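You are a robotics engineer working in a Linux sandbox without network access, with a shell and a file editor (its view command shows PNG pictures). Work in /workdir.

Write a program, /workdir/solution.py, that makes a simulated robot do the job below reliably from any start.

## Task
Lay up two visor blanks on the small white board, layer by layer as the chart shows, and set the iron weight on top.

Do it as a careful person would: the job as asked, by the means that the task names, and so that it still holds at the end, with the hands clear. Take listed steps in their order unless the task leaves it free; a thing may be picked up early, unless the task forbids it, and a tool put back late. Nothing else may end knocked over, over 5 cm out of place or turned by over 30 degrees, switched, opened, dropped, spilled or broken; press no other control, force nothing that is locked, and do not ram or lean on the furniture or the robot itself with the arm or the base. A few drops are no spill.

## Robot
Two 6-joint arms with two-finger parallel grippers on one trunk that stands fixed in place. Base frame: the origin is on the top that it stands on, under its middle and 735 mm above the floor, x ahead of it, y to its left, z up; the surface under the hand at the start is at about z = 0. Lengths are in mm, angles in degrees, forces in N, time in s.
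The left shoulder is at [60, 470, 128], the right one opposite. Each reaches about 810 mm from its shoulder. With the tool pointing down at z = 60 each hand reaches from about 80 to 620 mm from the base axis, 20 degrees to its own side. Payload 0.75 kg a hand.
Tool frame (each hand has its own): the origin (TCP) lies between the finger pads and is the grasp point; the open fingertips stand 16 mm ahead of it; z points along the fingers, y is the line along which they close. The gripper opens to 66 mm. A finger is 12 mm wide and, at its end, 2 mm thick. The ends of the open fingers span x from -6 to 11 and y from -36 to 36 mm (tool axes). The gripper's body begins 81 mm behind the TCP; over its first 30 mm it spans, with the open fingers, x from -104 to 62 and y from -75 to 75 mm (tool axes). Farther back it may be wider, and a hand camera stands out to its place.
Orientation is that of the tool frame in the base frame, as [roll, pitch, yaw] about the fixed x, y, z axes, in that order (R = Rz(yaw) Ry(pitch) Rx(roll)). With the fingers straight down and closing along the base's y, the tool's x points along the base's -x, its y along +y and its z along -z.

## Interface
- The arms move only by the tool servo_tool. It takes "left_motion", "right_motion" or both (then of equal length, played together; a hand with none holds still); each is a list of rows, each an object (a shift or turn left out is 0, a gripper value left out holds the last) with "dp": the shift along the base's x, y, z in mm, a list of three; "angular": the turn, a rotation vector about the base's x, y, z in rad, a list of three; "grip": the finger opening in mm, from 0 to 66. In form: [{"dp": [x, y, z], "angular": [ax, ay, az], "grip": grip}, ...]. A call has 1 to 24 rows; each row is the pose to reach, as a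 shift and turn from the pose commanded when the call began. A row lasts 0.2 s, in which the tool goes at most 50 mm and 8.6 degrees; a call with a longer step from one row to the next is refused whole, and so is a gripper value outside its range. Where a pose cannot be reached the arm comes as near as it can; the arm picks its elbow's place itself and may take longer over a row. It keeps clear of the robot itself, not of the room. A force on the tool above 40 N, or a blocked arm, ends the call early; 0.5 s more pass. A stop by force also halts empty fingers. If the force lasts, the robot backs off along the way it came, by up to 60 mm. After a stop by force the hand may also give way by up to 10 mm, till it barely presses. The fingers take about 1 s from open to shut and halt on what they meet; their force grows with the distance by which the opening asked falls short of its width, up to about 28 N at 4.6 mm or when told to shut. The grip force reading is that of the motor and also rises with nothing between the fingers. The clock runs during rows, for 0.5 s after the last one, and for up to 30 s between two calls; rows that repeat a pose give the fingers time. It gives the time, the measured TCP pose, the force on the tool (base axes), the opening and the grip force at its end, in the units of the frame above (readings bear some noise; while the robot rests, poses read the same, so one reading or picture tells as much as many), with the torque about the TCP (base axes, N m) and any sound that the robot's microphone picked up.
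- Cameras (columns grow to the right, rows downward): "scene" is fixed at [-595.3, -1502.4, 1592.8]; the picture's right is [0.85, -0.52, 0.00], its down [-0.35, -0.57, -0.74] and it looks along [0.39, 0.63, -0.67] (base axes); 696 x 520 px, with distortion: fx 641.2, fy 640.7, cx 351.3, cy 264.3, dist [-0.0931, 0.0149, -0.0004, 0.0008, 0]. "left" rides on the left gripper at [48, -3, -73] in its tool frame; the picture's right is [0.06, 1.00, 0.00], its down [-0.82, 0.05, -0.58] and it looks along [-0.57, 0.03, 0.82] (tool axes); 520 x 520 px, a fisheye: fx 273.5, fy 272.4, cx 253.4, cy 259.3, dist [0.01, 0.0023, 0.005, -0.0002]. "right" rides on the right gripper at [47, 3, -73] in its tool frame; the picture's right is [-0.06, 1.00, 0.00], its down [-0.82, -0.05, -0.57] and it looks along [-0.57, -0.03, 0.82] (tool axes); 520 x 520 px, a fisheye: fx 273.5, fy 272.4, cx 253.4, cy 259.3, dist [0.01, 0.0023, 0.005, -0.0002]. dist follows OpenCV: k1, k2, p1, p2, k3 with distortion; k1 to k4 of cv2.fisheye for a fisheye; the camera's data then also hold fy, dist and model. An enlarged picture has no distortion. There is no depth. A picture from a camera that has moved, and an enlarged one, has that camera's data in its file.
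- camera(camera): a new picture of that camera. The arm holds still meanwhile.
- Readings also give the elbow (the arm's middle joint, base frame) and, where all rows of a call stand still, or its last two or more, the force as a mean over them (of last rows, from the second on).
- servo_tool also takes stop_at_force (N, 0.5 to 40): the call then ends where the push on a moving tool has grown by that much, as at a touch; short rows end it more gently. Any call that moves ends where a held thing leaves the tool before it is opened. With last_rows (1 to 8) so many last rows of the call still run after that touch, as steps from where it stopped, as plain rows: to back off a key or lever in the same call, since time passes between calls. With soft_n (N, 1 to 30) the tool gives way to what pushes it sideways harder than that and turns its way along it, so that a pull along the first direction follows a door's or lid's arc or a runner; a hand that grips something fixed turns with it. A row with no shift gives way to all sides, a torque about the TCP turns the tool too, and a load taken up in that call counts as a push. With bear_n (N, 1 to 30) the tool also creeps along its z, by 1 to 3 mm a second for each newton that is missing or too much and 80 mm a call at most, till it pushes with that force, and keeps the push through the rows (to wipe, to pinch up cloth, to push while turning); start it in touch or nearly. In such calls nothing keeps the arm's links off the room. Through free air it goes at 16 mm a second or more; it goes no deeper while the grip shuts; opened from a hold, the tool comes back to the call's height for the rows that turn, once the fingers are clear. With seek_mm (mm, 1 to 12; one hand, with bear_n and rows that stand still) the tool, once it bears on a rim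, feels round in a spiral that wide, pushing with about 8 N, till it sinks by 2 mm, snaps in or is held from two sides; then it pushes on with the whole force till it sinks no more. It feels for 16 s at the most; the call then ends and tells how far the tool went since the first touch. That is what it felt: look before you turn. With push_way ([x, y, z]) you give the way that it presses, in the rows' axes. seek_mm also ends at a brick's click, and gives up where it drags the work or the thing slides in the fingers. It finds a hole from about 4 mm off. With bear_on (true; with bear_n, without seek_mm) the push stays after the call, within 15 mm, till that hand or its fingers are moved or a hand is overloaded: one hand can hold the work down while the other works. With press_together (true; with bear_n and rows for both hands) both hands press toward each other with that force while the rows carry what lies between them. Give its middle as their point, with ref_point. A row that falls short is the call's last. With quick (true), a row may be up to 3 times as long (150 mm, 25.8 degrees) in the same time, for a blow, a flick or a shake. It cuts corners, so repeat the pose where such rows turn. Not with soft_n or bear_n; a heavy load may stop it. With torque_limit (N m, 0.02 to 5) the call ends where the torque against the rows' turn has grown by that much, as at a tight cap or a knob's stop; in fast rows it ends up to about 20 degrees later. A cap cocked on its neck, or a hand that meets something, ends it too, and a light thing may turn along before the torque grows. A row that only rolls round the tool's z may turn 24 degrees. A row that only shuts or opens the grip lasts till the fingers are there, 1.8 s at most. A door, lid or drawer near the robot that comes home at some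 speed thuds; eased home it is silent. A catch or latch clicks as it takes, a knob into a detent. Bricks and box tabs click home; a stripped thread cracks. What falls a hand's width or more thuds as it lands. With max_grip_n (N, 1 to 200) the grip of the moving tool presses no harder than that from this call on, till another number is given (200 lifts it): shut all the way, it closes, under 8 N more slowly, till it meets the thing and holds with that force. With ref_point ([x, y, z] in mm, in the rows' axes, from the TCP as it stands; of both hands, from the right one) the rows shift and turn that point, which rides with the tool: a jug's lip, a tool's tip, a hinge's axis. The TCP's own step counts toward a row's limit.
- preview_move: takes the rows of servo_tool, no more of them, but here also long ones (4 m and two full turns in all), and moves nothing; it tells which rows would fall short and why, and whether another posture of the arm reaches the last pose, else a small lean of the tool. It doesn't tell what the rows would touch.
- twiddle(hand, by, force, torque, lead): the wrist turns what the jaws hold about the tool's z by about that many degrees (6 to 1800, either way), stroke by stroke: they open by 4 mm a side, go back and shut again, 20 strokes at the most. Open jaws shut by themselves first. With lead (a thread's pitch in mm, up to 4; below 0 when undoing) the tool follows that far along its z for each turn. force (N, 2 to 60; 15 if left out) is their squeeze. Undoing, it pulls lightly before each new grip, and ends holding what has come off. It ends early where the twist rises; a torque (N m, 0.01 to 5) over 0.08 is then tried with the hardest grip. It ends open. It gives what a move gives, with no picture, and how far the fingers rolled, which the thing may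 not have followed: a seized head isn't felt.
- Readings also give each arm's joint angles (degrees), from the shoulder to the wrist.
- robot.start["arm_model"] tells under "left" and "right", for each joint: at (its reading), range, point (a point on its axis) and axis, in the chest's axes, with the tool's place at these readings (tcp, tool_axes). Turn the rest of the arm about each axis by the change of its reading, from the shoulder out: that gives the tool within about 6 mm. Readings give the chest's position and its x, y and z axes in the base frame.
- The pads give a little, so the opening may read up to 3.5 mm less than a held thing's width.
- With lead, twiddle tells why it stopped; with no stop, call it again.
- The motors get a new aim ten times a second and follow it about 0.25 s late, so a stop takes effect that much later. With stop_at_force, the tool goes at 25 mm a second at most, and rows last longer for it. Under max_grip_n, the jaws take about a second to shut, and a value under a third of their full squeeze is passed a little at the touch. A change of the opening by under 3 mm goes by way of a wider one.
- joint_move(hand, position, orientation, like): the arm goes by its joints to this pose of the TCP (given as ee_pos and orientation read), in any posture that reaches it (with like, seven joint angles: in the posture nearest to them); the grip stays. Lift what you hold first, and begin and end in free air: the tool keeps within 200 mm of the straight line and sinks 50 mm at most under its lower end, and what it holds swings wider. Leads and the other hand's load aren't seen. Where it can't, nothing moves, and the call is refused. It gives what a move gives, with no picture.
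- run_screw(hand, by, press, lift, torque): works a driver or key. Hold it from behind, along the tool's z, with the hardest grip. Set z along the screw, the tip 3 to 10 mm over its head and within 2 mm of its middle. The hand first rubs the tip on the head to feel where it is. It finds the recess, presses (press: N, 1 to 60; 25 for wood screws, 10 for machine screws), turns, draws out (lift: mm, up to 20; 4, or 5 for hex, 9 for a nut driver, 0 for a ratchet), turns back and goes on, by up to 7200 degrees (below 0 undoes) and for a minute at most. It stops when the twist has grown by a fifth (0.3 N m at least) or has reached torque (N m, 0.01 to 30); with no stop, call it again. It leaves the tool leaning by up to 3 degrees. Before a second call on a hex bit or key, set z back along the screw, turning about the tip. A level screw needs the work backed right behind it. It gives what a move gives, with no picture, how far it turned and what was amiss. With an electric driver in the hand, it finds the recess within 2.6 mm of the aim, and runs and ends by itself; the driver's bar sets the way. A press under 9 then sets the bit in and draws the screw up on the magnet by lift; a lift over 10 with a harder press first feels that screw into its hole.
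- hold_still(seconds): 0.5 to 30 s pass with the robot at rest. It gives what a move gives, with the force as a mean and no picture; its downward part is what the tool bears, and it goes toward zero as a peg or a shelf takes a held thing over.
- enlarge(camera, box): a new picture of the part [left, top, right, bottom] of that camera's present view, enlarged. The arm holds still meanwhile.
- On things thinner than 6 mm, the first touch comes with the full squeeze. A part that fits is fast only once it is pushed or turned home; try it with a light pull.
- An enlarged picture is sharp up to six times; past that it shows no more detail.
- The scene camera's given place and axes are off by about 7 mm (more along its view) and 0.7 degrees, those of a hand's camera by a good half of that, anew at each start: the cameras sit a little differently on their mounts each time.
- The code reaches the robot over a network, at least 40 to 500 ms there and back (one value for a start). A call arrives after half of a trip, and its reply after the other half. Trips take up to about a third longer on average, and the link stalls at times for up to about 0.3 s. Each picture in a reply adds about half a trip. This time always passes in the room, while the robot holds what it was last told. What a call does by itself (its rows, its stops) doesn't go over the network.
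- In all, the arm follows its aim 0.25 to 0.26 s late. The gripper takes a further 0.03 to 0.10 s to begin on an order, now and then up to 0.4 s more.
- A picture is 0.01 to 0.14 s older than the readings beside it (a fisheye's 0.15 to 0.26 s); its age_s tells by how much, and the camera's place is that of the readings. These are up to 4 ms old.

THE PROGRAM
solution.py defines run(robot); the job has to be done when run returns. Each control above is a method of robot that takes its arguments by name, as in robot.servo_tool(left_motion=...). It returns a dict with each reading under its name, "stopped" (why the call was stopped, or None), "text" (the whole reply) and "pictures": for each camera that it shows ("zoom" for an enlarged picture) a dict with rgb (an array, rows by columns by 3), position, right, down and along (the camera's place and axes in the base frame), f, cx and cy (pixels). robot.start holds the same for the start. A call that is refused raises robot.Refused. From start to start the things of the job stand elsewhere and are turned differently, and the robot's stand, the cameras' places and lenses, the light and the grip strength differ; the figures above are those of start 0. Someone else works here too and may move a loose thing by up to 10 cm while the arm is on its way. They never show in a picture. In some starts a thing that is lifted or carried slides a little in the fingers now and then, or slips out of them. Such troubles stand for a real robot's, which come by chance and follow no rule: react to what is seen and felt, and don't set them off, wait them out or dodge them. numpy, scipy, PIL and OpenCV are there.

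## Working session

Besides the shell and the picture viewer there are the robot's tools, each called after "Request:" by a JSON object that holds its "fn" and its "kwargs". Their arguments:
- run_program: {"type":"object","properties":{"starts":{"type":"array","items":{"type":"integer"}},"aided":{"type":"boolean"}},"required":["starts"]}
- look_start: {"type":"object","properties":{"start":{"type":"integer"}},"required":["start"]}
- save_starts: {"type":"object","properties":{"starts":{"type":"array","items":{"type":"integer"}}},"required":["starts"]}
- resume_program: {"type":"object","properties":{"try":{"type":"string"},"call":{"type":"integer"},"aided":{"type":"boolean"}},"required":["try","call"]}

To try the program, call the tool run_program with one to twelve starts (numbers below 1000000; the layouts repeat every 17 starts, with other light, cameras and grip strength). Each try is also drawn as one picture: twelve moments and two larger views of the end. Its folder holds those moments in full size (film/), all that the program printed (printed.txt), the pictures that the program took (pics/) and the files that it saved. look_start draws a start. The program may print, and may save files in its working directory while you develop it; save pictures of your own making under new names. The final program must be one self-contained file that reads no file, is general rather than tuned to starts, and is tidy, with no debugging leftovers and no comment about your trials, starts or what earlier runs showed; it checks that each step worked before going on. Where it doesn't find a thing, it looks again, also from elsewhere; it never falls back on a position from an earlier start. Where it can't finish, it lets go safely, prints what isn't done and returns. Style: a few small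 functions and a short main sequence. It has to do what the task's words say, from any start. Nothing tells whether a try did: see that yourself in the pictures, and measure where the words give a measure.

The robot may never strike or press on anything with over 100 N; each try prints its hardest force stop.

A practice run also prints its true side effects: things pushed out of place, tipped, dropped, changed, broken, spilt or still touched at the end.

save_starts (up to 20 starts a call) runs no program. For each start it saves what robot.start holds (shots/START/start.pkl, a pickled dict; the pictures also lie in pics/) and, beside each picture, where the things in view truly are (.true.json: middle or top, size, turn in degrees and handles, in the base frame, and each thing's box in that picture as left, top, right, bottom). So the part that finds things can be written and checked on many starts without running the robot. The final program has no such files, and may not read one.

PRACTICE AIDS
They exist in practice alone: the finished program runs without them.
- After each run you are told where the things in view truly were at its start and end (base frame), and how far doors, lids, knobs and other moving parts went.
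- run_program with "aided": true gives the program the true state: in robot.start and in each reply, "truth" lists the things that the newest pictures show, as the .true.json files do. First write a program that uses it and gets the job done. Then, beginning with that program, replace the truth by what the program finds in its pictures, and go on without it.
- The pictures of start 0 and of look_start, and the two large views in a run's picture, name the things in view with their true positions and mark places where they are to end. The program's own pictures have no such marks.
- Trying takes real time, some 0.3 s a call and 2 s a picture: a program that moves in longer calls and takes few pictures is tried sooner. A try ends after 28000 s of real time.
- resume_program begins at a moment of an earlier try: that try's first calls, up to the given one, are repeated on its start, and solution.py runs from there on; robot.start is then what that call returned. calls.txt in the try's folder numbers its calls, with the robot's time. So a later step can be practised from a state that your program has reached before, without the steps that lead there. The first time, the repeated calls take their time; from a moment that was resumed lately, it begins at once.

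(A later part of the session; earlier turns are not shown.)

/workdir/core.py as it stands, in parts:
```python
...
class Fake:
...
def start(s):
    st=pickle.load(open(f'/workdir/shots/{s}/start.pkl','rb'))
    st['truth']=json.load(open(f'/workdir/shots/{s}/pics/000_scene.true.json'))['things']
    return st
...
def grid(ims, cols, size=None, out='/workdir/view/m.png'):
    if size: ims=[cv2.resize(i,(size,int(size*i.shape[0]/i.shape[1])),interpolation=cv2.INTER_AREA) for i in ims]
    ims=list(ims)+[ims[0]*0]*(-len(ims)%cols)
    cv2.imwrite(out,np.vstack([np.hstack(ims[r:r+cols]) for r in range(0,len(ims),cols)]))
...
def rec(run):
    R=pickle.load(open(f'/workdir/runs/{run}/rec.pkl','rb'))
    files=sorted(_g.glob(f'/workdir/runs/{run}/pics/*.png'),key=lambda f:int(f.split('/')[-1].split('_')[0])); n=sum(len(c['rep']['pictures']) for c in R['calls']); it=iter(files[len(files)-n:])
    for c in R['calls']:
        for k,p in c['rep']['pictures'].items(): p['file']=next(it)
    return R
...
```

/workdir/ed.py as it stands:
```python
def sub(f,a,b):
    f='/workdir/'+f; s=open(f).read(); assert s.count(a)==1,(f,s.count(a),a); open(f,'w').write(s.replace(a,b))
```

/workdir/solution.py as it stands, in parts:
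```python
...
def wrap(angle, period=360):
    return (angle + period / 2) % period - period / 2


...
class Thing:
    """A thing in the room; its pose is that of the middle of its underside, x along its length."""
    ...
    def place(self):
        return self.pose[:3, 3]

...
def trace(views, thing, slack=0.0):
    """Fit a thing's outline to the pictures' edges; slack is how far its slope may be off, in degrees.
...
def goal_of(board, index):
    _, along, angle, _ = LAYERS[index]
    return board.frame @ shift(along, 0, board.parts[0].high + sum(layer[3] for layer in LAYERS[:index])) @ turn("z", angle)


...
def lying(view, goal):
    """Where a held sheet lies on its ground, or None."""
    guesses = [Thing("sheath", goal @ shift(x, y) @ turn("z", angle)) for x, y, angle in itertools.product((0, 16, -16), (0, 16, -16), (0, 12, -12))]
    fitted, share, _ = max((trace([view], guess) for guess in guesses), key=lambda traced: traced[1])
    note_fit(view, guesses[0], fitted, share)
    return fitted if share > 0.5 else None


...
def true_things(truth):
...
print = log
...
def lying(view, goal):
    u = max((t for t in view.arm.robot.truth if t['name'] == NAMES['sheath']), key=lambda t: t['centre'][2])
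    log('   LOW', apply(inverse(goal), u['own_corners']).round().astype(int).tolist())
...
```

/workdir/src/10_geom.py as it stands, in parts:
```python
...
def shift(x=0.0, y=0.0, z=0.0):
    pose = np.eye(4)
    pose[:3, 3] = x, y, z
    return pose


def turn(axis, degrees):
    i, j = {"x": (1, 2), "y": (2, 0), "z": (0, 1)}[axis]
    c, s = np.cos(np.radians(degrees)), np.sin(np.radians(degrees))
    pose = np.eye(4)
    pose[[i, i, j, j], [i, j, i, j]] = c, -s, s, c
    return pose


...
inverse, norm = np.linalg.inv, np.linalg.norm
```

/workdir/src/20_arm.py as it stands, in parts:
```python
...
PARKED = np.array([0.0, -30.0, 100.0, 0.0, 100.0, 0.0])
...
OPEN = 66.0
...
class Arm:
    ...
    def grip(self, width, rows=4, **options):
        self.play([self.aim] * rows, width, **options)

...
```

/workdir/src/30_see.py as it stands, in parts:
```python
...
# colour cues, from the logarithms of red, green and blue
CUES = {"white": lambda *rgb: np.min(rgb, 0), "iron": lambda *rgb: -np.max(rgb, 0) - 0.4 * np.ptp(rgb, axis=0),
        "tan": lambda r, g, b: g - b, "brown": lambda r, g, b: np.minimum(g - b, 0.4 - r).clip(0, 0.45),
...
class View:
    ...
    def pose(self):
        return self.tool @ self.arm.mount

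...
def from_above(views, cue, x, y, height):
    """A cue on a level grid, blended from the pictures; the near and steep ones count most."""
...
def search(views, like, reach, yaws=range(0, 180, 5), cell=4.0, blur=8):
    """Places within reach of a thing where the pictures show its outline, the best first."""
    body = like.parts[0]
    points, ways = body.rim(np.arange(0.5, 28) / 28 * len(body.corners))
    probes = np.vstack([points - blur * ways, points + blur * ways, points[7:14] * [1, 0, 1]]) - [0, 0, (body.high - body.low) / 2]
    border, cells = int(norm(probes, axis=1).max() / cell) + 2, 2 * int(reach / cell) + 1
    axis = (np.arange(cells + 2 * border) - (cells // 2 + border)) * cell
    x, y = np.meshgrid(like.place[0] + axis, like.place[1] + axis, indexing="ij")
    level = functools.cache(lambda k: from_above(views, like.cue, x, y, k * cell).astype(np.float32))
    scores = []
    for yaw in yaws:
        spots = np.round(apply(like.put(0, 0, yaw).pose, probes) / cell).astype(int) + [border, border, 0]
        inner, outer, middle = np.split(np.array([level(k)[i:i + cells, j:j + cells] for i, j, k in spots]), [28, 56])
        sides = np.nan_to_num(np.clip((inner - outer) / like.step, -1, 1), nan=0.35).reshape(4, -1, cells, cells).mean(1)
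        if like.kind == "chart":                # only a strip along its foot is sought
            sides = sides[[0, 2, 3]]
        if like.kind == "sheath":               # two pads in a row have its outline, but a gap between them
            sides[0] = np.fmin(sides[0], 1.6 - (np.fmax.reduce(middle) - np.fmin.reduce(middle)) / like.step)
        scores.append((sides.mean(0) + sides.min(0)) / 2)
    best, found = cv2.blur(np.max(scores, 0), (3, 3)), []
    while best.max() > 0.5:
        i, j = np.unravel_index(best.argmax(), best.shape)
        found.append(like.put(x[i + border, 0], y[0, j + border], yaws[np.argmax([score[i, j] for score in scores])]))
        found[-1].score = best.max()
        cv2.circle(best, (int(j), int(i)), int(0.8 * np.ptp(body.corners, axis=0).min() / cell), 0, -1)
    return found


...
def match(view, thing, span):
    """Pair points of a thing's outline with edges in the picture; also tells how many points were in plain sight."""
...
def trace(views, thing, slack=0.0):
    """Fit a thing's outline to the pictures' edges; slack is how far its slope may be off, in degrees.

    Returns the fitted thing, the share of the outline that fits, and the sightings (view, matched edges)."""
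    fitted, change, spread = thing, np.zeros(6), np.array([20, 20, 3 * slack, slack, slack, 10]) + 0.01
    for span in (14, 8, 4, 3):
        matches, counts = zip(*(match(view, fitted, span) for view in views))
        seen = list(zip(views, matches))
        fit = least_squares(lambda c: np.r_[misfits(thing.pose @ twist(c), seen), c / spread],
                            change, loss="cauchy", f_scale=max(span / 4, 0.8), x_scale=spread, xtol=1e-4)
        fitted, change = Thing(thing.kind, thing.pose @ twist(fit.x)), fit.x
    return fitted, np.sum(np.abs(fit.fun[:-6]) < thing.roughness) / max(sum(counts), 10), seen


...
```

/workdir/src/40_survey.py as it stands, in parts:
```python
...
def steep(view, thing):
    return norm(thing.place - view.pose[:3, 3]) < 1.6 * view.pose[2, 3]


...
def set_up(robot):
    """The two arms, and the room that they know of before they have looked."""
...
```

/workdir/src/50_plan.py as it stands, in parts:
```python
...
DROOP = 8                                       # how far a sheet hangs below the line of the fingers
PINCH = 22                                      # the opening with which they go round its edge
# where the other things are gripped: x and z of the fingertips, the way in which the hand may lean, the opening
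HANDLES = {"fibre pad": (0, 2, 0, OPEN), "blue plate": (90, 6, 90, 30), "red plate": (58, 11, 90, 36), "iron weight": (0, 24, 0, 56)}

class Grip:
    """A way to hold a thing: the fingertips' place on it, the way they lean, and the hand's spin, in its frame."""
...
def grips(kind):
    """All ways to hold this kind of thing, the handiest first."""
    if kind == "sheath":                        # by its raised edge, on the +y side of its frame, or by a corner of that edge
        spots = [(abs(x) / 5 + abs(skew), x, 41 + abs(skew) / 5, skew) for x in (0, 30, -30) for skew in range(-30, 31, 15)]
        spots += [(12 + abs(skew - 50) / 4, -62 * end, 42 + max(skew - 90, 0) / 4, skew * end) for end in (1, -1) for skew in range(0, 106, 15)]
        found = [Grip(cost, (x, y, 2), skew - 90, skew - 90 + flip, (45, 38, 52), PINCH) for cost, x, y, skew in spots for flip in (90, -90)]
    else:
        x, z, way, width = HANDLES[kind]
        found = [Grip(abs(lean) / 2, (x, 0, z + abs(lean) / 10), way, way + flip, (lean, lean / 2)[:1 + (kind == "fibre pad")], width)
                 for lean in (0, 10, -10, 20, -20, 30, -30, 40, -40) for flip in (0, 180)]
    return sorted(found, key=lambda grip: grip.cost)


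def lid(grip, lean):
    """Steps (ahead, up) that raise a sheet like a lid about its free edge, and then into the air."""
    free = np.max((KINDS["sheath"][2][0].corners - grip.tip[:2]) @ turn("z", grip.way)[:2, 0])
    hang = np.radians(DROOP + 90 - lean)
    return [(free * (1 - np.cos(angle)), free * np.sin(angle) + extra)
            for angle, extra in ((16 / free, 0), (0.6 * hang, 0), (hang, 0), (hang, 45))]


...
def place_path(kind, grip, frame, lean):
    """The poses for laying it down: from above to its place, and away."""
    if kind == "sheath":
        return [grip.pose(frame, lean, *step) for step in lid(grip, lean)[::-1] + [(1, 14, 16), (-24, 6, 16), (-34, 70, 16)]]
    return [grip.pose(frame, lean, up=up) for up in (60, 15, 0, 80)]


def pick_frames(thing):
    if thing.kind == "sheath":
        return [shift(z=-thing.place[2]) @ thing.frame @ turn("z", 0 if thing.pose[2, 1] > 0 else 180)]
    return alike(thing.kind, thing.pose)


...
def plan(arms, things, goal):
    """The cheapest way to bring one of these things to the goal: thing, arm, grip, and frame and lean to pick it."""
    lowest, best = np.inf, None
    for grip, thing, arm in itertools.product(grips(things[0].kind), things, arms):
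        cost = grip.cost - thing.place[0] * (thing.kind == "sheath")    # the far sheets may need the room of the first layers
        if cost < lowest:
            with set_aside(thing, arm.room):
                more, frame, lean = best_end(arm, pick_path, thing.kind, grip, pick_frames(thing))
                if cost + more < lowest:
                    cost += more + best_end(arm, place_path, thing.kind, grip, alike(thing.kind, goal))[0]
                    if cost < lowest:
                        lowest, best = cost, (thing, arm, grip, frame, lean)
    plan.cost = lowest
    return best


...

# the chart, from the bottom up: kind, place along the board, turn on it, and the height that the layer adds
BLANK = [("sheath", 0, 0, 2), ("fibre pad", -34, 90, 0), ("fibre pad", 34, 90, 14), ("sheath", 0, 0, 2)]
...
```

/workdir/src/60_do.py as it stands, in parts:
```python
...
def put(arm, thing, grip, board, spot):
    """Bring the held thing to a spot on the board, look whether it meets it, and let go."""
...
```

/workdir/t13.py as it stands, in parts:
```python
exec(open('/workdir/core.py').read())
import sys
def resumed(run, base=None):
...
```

View /workdir/view/m.png

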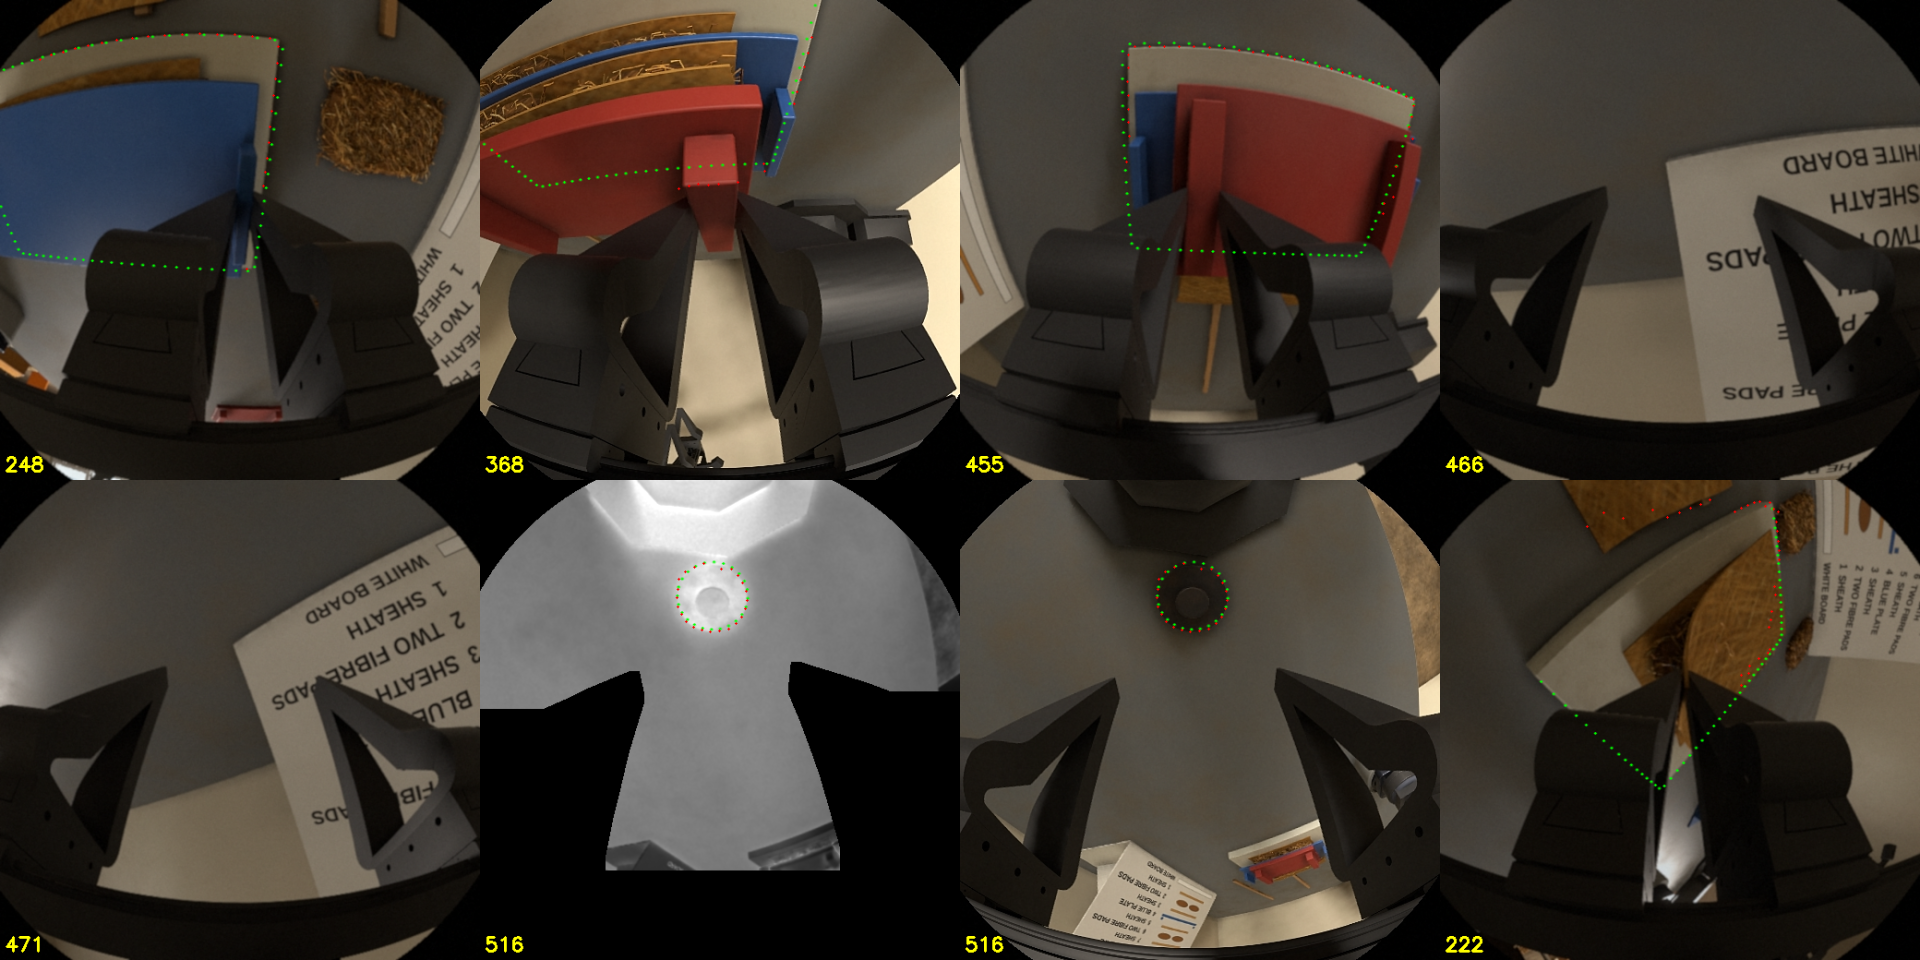

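```bash
cd /workdir && grep -l bear_n runs/*/solution.py; grep -h -B6 -A6 "bear_n" runs/01[2-7]*/solution.py | tail -40; cat > t15.py <<'E'
exec(open('/workdir/t13.py').read().split("if __name__")[0])
import re
note_fit=lambda *a:None
for run in sys.argv[1:]:
    arms,room,V=resumed(run); board=[t for t in room if t.kind=='white board'][0]; txt=open(f'/workdir/runs/{run}/dev.txt').read()
    for m in re.finditer(r'^(\d+) sheath.*?\(([^)]*)\) (\S+).*?low (\d+).*?fit (\d+)',txt,re.S|re.M):
        i,n,k=int(m[1]),int(m[4]),int(m[5]); g=goal_of(board,i); f=lying(V[n],g)
        u=max([t for t in true_things(V[k].truth) if t.kind=='sheath'],key=lambda t:t.place[2])
        o,sh,_=trace([V[k]],Thing('sheath',g)); b=trace([V[k]],board)[0]; tb=[t for t in true_things(V[k].truth) if t.kind=='white board'][0]
        off=lambda t,b=board:'%s %5.1f'%((t.place-b.place)[:2].round(1),wrap(t.yaw-b.yaw,180))
        print(run[4:],i,m[2][:3],m[3],'lying',off(f) if f else None,'| true',off(u,tb),'| overhead',off(o,b),'%.2f'%sh,'| board',off(b))
E
python3 t15.py 021_start1 021_start4 021_start8 021_start12
```

```text
runs/005_start8/solution.py
runs/015_start3/solution.py
        def see(tag):
            zoom(robot, eye, [192, -22, 30], 80); log(tag, apply(L.pose, [0, 0, 16]), L.width, robot.calls[-2]['rep']['left_wrist_force']); show(robot, near=[192, -22])
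        for k, (x, y, spin, n) in enumerate([(0, 0, 90, 5), (0, 0, 90, 12)]):
            s = sheet()
            P = min((s.frame @ shift(x, y, 18) @ downward(spin + f) for f in (0, 180)), key=lambda P: L.rate([shift(z=60) @ P], 60))
            L.travel(L.joints(shift(z=60) @ P), grip=60); L.glide([shift(z=6) @ P]); L.glide([P], 3)
            L.play([L.aim] * 6, 60, bear_n=n); see('pressed')
            L.play([L.aim] * 10, np.linspace(60, 35, 10), bear_n=n); see('half')
            if k == 0:
                L.play([L.aim] * 10, np.linspace(35, 4, 10), bear_n=n); see('shut')
            L.aim = L.reading.copy()
            L.glide([shift(z=50) @ P], 5); see('up')
            L.glide([shift(z=6) @ P], 5); L.play([L.aim] * 6, 60); L.glide([shift(z=60) @ P]); see('free')
    except Exception:
        log(traceback.format_exc())
    robot.save()
start1 0 -62 -45 lying [13.9 12.1]   2.0 | true [7.3 5.5]   3.1 | overhead [6.6 5.5]   1.6 0.70 | board [ 1.8 -1.5]  -0.1
start1 3 -62 -45 lying [11.2 11. ]   3.5 | true [8.7 4. ]   1.4 | overhead [8.1 3.8]   1.4 0.84 | board [ 1.6 -1.3]   0.1
start1 5 0,  -90 lying [ 3.8 -1.2]   0.2 | true [-8.8  3.5]  -1.0 | overhead [-9.5  2.1]  -1.0 1.00 | board [ 0.8 -1.2]  -0.1
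start1 8 -62 -45 lying [ 2.7 -4.6]   0.3 | true [ 2.  -0.3]  -0.4 | overhead [ 3.3 -2.4]   0.8 0.39 | board [ 1.5 -1.9]   0.2
start4 0 0,  -90 lying [25.2  3.7]   1.3 | true [1.5 0.8]  -0.2 | overhead [1.1 0.3]  -0.2 0.88 | board [1.7 0.8]  -0.2
start4 3 -62 -30 lying [1.1 1.6]   8.0 | true [1.  6.7]   3.4 | overhead [0.5 6.2]   2.5 0.84 | board [-0.3 -1.4]   0.4
start4 5 0,  -90 lying [37.1  2.1]   0.4 | true [1.5 1.7]   2.2 | overhead [1.8 2.2]   2.1 0.84 | board [1.2 0.9]  -0.1
start4 8 0,  -90 lying [31.4  9.5]   0.8 | true [3. 4.]   2.8 | overhead [1.4 3. ]   2.8 0.82 | board [1.  0.7]  -0.1
start8 0 0,  -90 lying [-7.2  1. ]  -1.5 | true [ 3.  -0.5]   0.8 | overhead [ 3.3 -0.3]   0.6 0.93 | board [ 0.4 -1.3]  -0.0
start12 0 0,  -90 lying [8.6 1.5]  -5.8 | true [-0.2  3. ]  -4.2 | overhead [-0.7  3.3]  -3.8 0.98 | board [ 0.  -0.8]   0.0
start12 3 -62 -30 lying [6.8 5. ]   3.4 | true [4.5 2.2]   2.5 | overhead [4.4 3.6]   2.4 0.79 | board [ 0.4 -0.4]  -0.0
start12 5 0,  -90 lying [ 1.6 21.9]   2.4 | true [-4.8 -1. ]   1.9 | overhead [-5.1 -1. ]   2.2 1.00 | board [ 0.1 -1.1]   0.1
```

```bash
cd /workdir && cat > t16.py <<'E'
exec(open('/workdir/t13.py').read().split("if __name__")[0])
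ims=[]
for run in sys.argv[1:]:
    R=rec(run); arms,room,V=resumed(run); st=R['states'][0]; vs=[v for n,v in V.items() if n<=st['call']]
    if len(vs)>30: vs=vs[len(vs)//2:]
    T=[t for t in true_things(R['start']['truth']) if t.kind=='iron weight'][0]
    c=search(vs,Thing('iron weight',shift(350,0)),620,[0]); print(run,len(vs),T.place,[(t.place[:2],round(t.score,2),round(trace([v for v in vs if steep(v,t)],t)[1],2)) for t in c[:5]])
    ax=np.arange(-620,620,3.); x,y=np.meshgrid(350-ax[100:-80],-ax,indexing='ij')
    ims.append(cv2.cvtColor(np.nan_to_num(128+150*from_above(vs,'iron',x,y,10)).clip(0,255).astype(np.uint8),cv2.COLOR_GRAY2BGR))
grid(ims,2,800)
E
python3 t16.py 021_start1 021_start4 021_start8 021_start12
```

```text
021_start1 28 [ 216. -367.    0.] [(array([-10.,   0.]), np.float32(0.85), np.float64(0.33)), (array([ 218., -364.]), np.float32(0.72), np.float64(0.59)), (array([ -38., -432.]), np.float32(0.72), np.float64(0.59)), (array([-58., -64.]), np.float32(0.71), np.float64(0.27)), (array([-254., -292.]), np.float32(0.65), np.float64(0.7))]
021_start4 27 [ 136. -344.    0.] [(array([-6.,  0.]), np.float32(0.62), np.float64(0.23)), (array([454., -32.]), np.float32(0.58), np.float64(0.26)), (array([ 134., -348.]), np.float32(0.55), np.float64(0.76)), (array([ -34., -424.]), np.float32(0.53), np.float64(0.17)), (array([474., 164.]), np.float32(0.53), np.float64(0.24))]Traceback (most recent call last):
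  File "/workdir/t16.py", line 7, in <module>
    c=search(vs,Thing('iron weight',shift(350,0)),620,[0]); print(run,len(vs),T.place,[(t.place[:2],round(t.score,2),round(trace([v for v in vs if steep(v,t)],t)[1],2)) for t in c[:5]])
                                                                                                                           ~~~~~^^^^^^^^^^^^^^^^^^^^^^^^^^^^^^^^^
  File "/workdir/src/30_see.py", line 148, in trace
    matches, counts = zip(*(match(view, fitted, span) for view in views))
    ^^^^^^^^^^^^^^^
ValueError: not enough values to unpack (expected 2, got 0)
```

```bash
cd /workdir && sed -i 's/round(trace(\[v for v in vs if steep(v,t)\],t)\[1\],2)) for t in c\[:5\]/round(float(trace([v for v in vs if steep(v,t)],t)[1]),2)) for t in [t for t in c if t.place[0]>30][:5]/; s/round(t.score,2)/round(float(t.score),2)/' t16.py && python3 t16.py 021_start1 021_start4 021_start8 021_start12
```

```text
021_start1 28 [ 216. -367.    0.] [(array([ 218., -364.]), 0.72, 0.59), (array([318., 220.]), 0.52, 0.18), (array([474.,  64.]), 0.52, 0.24), (array([474., -32.]), 0.51, 0.25), (array([314., 388.]), 0.5, 0.14)]
021_start4 27 [ 136. -344.    0.] [(array([454., -32.]), 0.58, 0.26), (array([ 134., -348.]), 0.55, 0.76), (array([474., 164.]), 0.53, 0.24), (array([326., 276.]), 0.52, 0.22), (array([322., 324.]), 0.52, 0.16)]Traceback (most recent call last):
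  File "/workdir/t16.py", line 7, in <module>
    c=search(vs,Thing('iron weight',shift(350,0)),620,[0]); print(run,len(vs),T.place,[(t.place[:2],round(float(t.score),2),round(float(trace([v for v in vs if steep(v,t)],t)[1]),2)) for t in [t for t in c if t.place[0]>30][:5]])
                                                                                                                                        ~~~~~^^^^^^^^^^^^^^^^^^^^^^^^^^^^^^^^^
  File "/workdir/src/30_see.py", line 148, in trace
    matches, counts = zip(*(match(view, fitted, span) for view in views))
    ^^^^^^^^^^^^^^^
ValueError: not enough values to unpack (expected 2, got 0)
```

```bash
cd /workdir && python3 - <<'E'
from ed import sub
sub('src/30_see.py','''        matches, counts = zip(*(match(view, fitted, span) for view in views))
        seen = list(zip(views, matches))
''','''        matched = [match(view, fitted, span) for view in views]
        seen = [(view, matches) for view, (matches, _) in zip(views, matched)]
''')
sub('src/30_see.py','max(sum(counts), 10)','max(sum(count for _, count in matched), 10)')
sub('src/30_see.py','-np.max(rgb, 0) - 0.4 * np.ptp(rgb, axis=0),','np.maximum(-np.max(rgb, 0) - 0.4 * np.ptp(rgb, axis=0), -0.15),')
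E
python3 t16.py 021_start1 021_start4 021_start8 021_start12
```

```text
021_start1 28 [ 216. -367.    0.] [(array([ 218., -364.]), 0.72, 0.59)]
021_start4 27 [ 136. -344.    0.] [(array([ 134., -348.]), 0.55, 0.76)]
021_start8 27 [ 197. -320.    0.] [(array([ 190., -320.]), 0.64, 0.7), (array([922., -60.]), 0.54, 0.0)]
021_start12 28 [ 315. -352.    0.] [(array([ 318., -348.]), 0.83, 0.82)]
```

View /workdir/view/m.png

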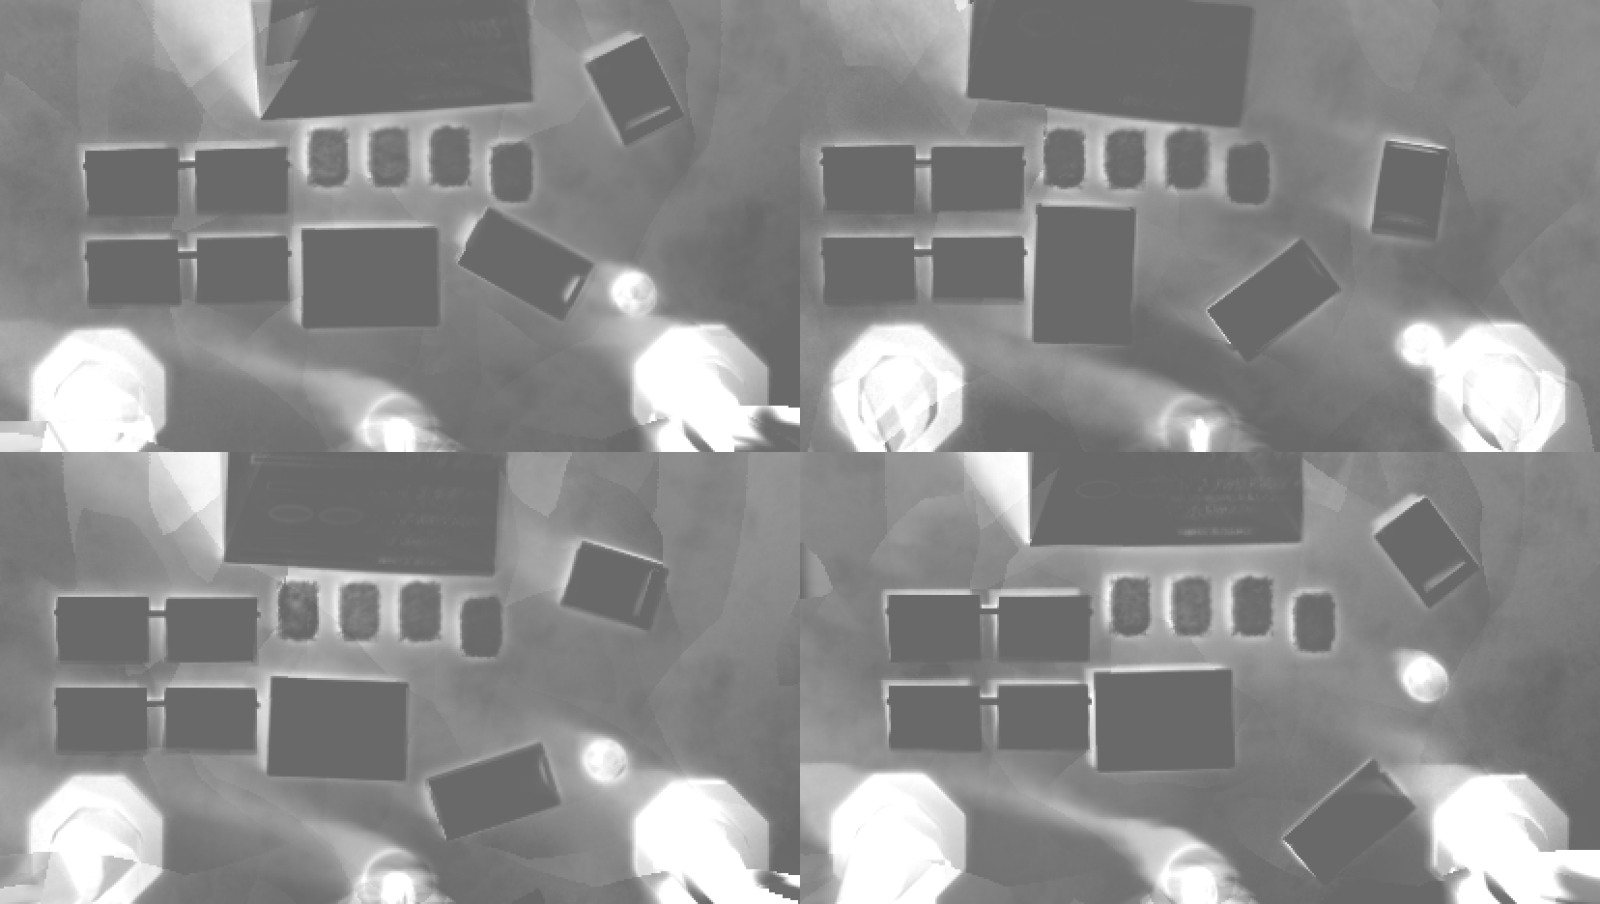

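```bash
cd /workdir && python3 - <<'E'
from ed import sub
sub('src/30_see.py','''        if like.kind == "sheath":  ''','''        if like.kind == "iron weight":          # one side may merge with a shadow
            sides = np.sort(sides, 0)[1:]
        if like.kind == "sheath":  ''')
f='src/50_plan.py'
sub(f,'''        spots = [(abs(x) / 5 + abs(skew), x, 41 + abs(skew) / 5, skew) for x in (0, 30, -30) for skew in range(-30, 31, 15)]
        spots += [(12 + abs(skew - 50) / 4, -62 * end, 42 + max(skew - 90, 0) / 4, skew * end) for end in (1, -1) for skew in range(0, 106, 15)]
        found = [Grip(cost, (x, y, 2), skew - 90, skew - 90 + flip, (45, 38, 52), PINCH) for cost, x, y, skew in spots for flip in (90, -90)]
''','''        found = [Grip(cost, (-x * end, y, 2), skew * end - 90, skew * end + flip, (45, 38, 52), PINCH)
                 for cost, x, y, skew in PINCHES for end in (1, -1)[:1 + (cost > 0)] for flip in (0, 180)]
''')
sub(f,'''# where the other things''','''# where a sheet is pinched: cost, x, y, skew; it turns in the fingers unless they point roughly at its middle
PINCHES = [(0, 0, 41, 0), (8, 62, 42, 55), (10, 62, 42, 45), (14, 0, 43, 15), (14, 62, 42, 65), (18, 20, 41, 0), (18, 20, 43, 15),
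           (25, 62, 42, 35), (30, 62, 42, 75)]
# where the other things''')
sub(f,'"fibre pad": (0, 2, 0, OPEN)','"fibre pad": (0, 0.5, 0, OPEN)')
s=open('/workdir/'+f).read(); s=s[:s.index('# the chart, from the bottom up')]+'''# the chart, from the bottom up: kind, place along the board, turn on it, and the height above it at which to let go
LAYERS = [("sheath", 0, 0, 0), ("fibre pad", -33, 90, 8), ("fibre pad", 33, 90, 8), ("sheath", 0, 0, 16), ("blue plate", 0, 0, 18),
          ("sheath", 0, 0, 22), ("fibre pad", -33, 90, 30), ("fibre pad", 33, 90, 30), ("sheath", 0, 0, 38), ("red plate", 0, 0, 38),
          ("iron weight", 0, 0, 40)]


def goal_of(board, layer):
    _, along, angle, height = layer
    return board.frame @ shift(along, 0, board.parts[0].high + height) @ turn("z", angle)
'''
open('/workdir/'+f,'w').write(s)
sub(f,'''        return [grip.pose(frame, lean, *step) for step in lid(grip, lean)[::-1] + [(1, 14, 16), (-24, 6, 16), (-34, 70, 16)]]''',
'''        steps = lid(grip, lean)[::-1] + [(1, 14, 16), (-24, 6, 16), (-34, 70, 16)]
        return [grip.pose(frame, lean, ahead + SPRING, *rest) for ahead, *rest in steps]''')
sub(f,'''PINCH = 22 ''','''SPRING = 4                                      # how far it springs back towards them when it is let go
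PINCH = 22 ''')
sub(f,'''    for grip, thing, arm in itertools.product(grips(things[0].kind), things, arms):
        cost = grip.cost - thing.place[0] * (thing.kind == "sheath")    # the far sheets may need the room of the first layers
''','''    for grip, thing, arm in itertools.product(grips(things[0].kind), things, arms):
        cost = grip.cost
''')
E
cat > t9.py <<'E'
exec(open('/workdir/core.py').read())
import sys,time
only=[a for a in sys.argv[1:] if not a.isdigit()]
for s in ([int(a) for a in sys.argv[1:] if a.isdigit()] or range(17)):
    st=start(s); arms,room=set_up(Fake(st)); T=true_things(st['truth']); room+=T+[Thing('batten',pick_frames(t)[0]) for t in T if t.kind=='sheath']
    room[0].pose[1,3]=max(room[0].place[1],max(t.place[1] for t in T)+220)
    for a in arms: a.reading=PARKED.copy()
    board=[t for t in T if t.kind=='white board'][0]; free=list(T); out=[]; t0=time.time(); y0=min(u['centre'][1] for u in st['truth'] if 'sheath' in u['name'])
    for i,layer in enumerate(LAYERS):
        k=layer[0]; g=goal_of(board,layer); c=[t for t in free if t.kind==k]
        if only and k[0] not in only[0]: t=c[0]; free.remove(t); t.pose=g; continue
        p=plan(arms,c,g)
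        if p is None and k=='sheath':
            for t in c:
                B=[b for b in room if b.kind=='batten' and abs(b.place[0]-t.place[0])<25 and all(norm(o.place-b.place)>100 for o in T if o.kind=='sheath')]
                if B: t.pose=t.put(*B[0].place[:2],t.yaw).pose; out.append('SLIDE'); break
            p=plan(arms,c,g)
        if p is None: out.append(k[0]+':NONE'); t=c[0]
        else:
            t,a,gr,fr,ln=p
            out.append('%s:%s%d'%(k[0],a.side[0].upper(),plan.cost)+('(%d,%d x%d k%d /%d)'%(t.place[0]>320,t.place[1]>y0+80,gr.tip[0],gr.way+90,ln) if k=='sheath' else '/%d'%ln))
        free.remove(t); t.pose=g
    print(s,board.place[:2].round(),round(board.yaw),' '.join(out),'%.0fs'%(time.time()-t0),flush=True)
E
python3 t9.py s
```

```text
0 [214. -32.] -119 s:L48(0,0 x-62 k55 /45) s:L40(1,0 x-62 k55 /38) s:L53(0,1 x-62 k45 /38) s:L54(1,1 x62 k-65 /38) 4s
1 [241.  46.] -90 s:L46(0,0 x0 k0 /45) s:L36(1,0 x-62 k45 /45) s:L42(0,1 x0 k0 /45) s:L41(1,1 x-62 k45 /38) 4s
2 [275.  40.] -90 s:L47(0,0 x-62 k45 /45) s:L38(0,1 x-62 k45 /38) s:L46(1,1 x-62 k45 /38) s:L39(1,0 x-62 k65 /45) 4s
3 [193. -16.] -161 s:L59(0,1 x62 k-45 /38) s:L59(1,1 x62 k-65 /38) s:L61(0,0 x0 k-15 /38) SLIDE s:L50(1,1 x62 k-65 /38) 4s
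4 [246. 180.] 178 s:L37(0,0 x0 k0 /45) s:L27(0,1 x0 k0 /45) s:L36(1,1 x0 k0 /38) s:L38(1,0 x-62 k55 /45) 3s
5 [227.  31.] -164 s:L58(0,1 x62 k-45 /38) s:L50(0,0 x0 k-15 /38) s:L59(1,1 x0 k-15 /38) SLIDE s:L52(1,1 x62 k-65 /38) 4s
6 [183.  57.] -92 s:L38(0,0 x0 k0 /45) s:L30(0,1 x0 k0 /45) s:L45(1,1 x0 k0 /38) SLIDE s:L41(1,1 x-62 k45 /38) 4s
7 [248.  35.] 107 s:L37(0,0 x0 k0 /45) s:L26(0,1 x0 k0 /45) s:L41(1,1 x0 k0 /38) SLIDE s:L41(1,1 x0 k0 /38) 3s
8 [245.  98.] -92 s:L38(0,0 x0 k0 /45) s:L30(0,1 x0 k0 /45) s:L38(1,1 x0 k0 /38) s:L33(1,0 x-62 k55 /45) 4s
9 [211. -22.] 57 s:L49(0,0 x-62 k55 /45) s:L40(1,0 x-62 k55 /38) s:L54(0,1 x62 k-65 /38) s:L46(1,1 x62 k-65 /38) 4s
10 [289.  52.] -84 s:L47(0,0 x-62 k45 /45) s:L38(0,1 x-62 k45 /38) s:L46(1,1 x-62 k45 /38) SLIDE s:L41(1,1 x-62 k45 /38) 4s
11 [230.  36.] -101 s:L47(0,0 x-62 k45 /45) s:L36(1,0 x-62 k45 /45) s:L43(0,1 x-62 k45 /38) s:L41(1,1 x-62 k45 /38) 4s
12 [251.  58.] -88 s:L43(0,0 x0 k0 /45) s:L37(0,1 x0 k0 /45) s:L46(1,1 x-62 k45 /38) s:L38(1,0 x-62 k55 /45) 3s
13 [188. -51.] 62 s:L48(0,0 x-62 k55 /45) s:L40(1,0 x-62 k55 /38) s:L49(0,1 x-62 k45 /38) s:L56(1,1 x-62 k45 /38) 4s
14 [242.  53.] -81 s:L38(0,0 x0 k0 /45) s:L30(0,1 x0 k0 /45) s:L40(1,1 x0 k0 /38) SLIDE s:L41(1,1 x0 k0 /38) 4s
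15 [198.  12.] 28 s:L58(0,1 x62 k-45 /38) s:L44(0,0 x0 k0 /45) s:L52(1,1 x0 k0 /38) s:L75(1,0 x-62 k75 /45) 4s
16 [283.  34.] -84 s:L47(0,0 x-62 k45 /45) s:L38(0,1 x-62 k45 /38) s:L46(1,1 x-62 k45 /38) SLIDE s:L41(1,1 x-62 k45 /38) 4s
```

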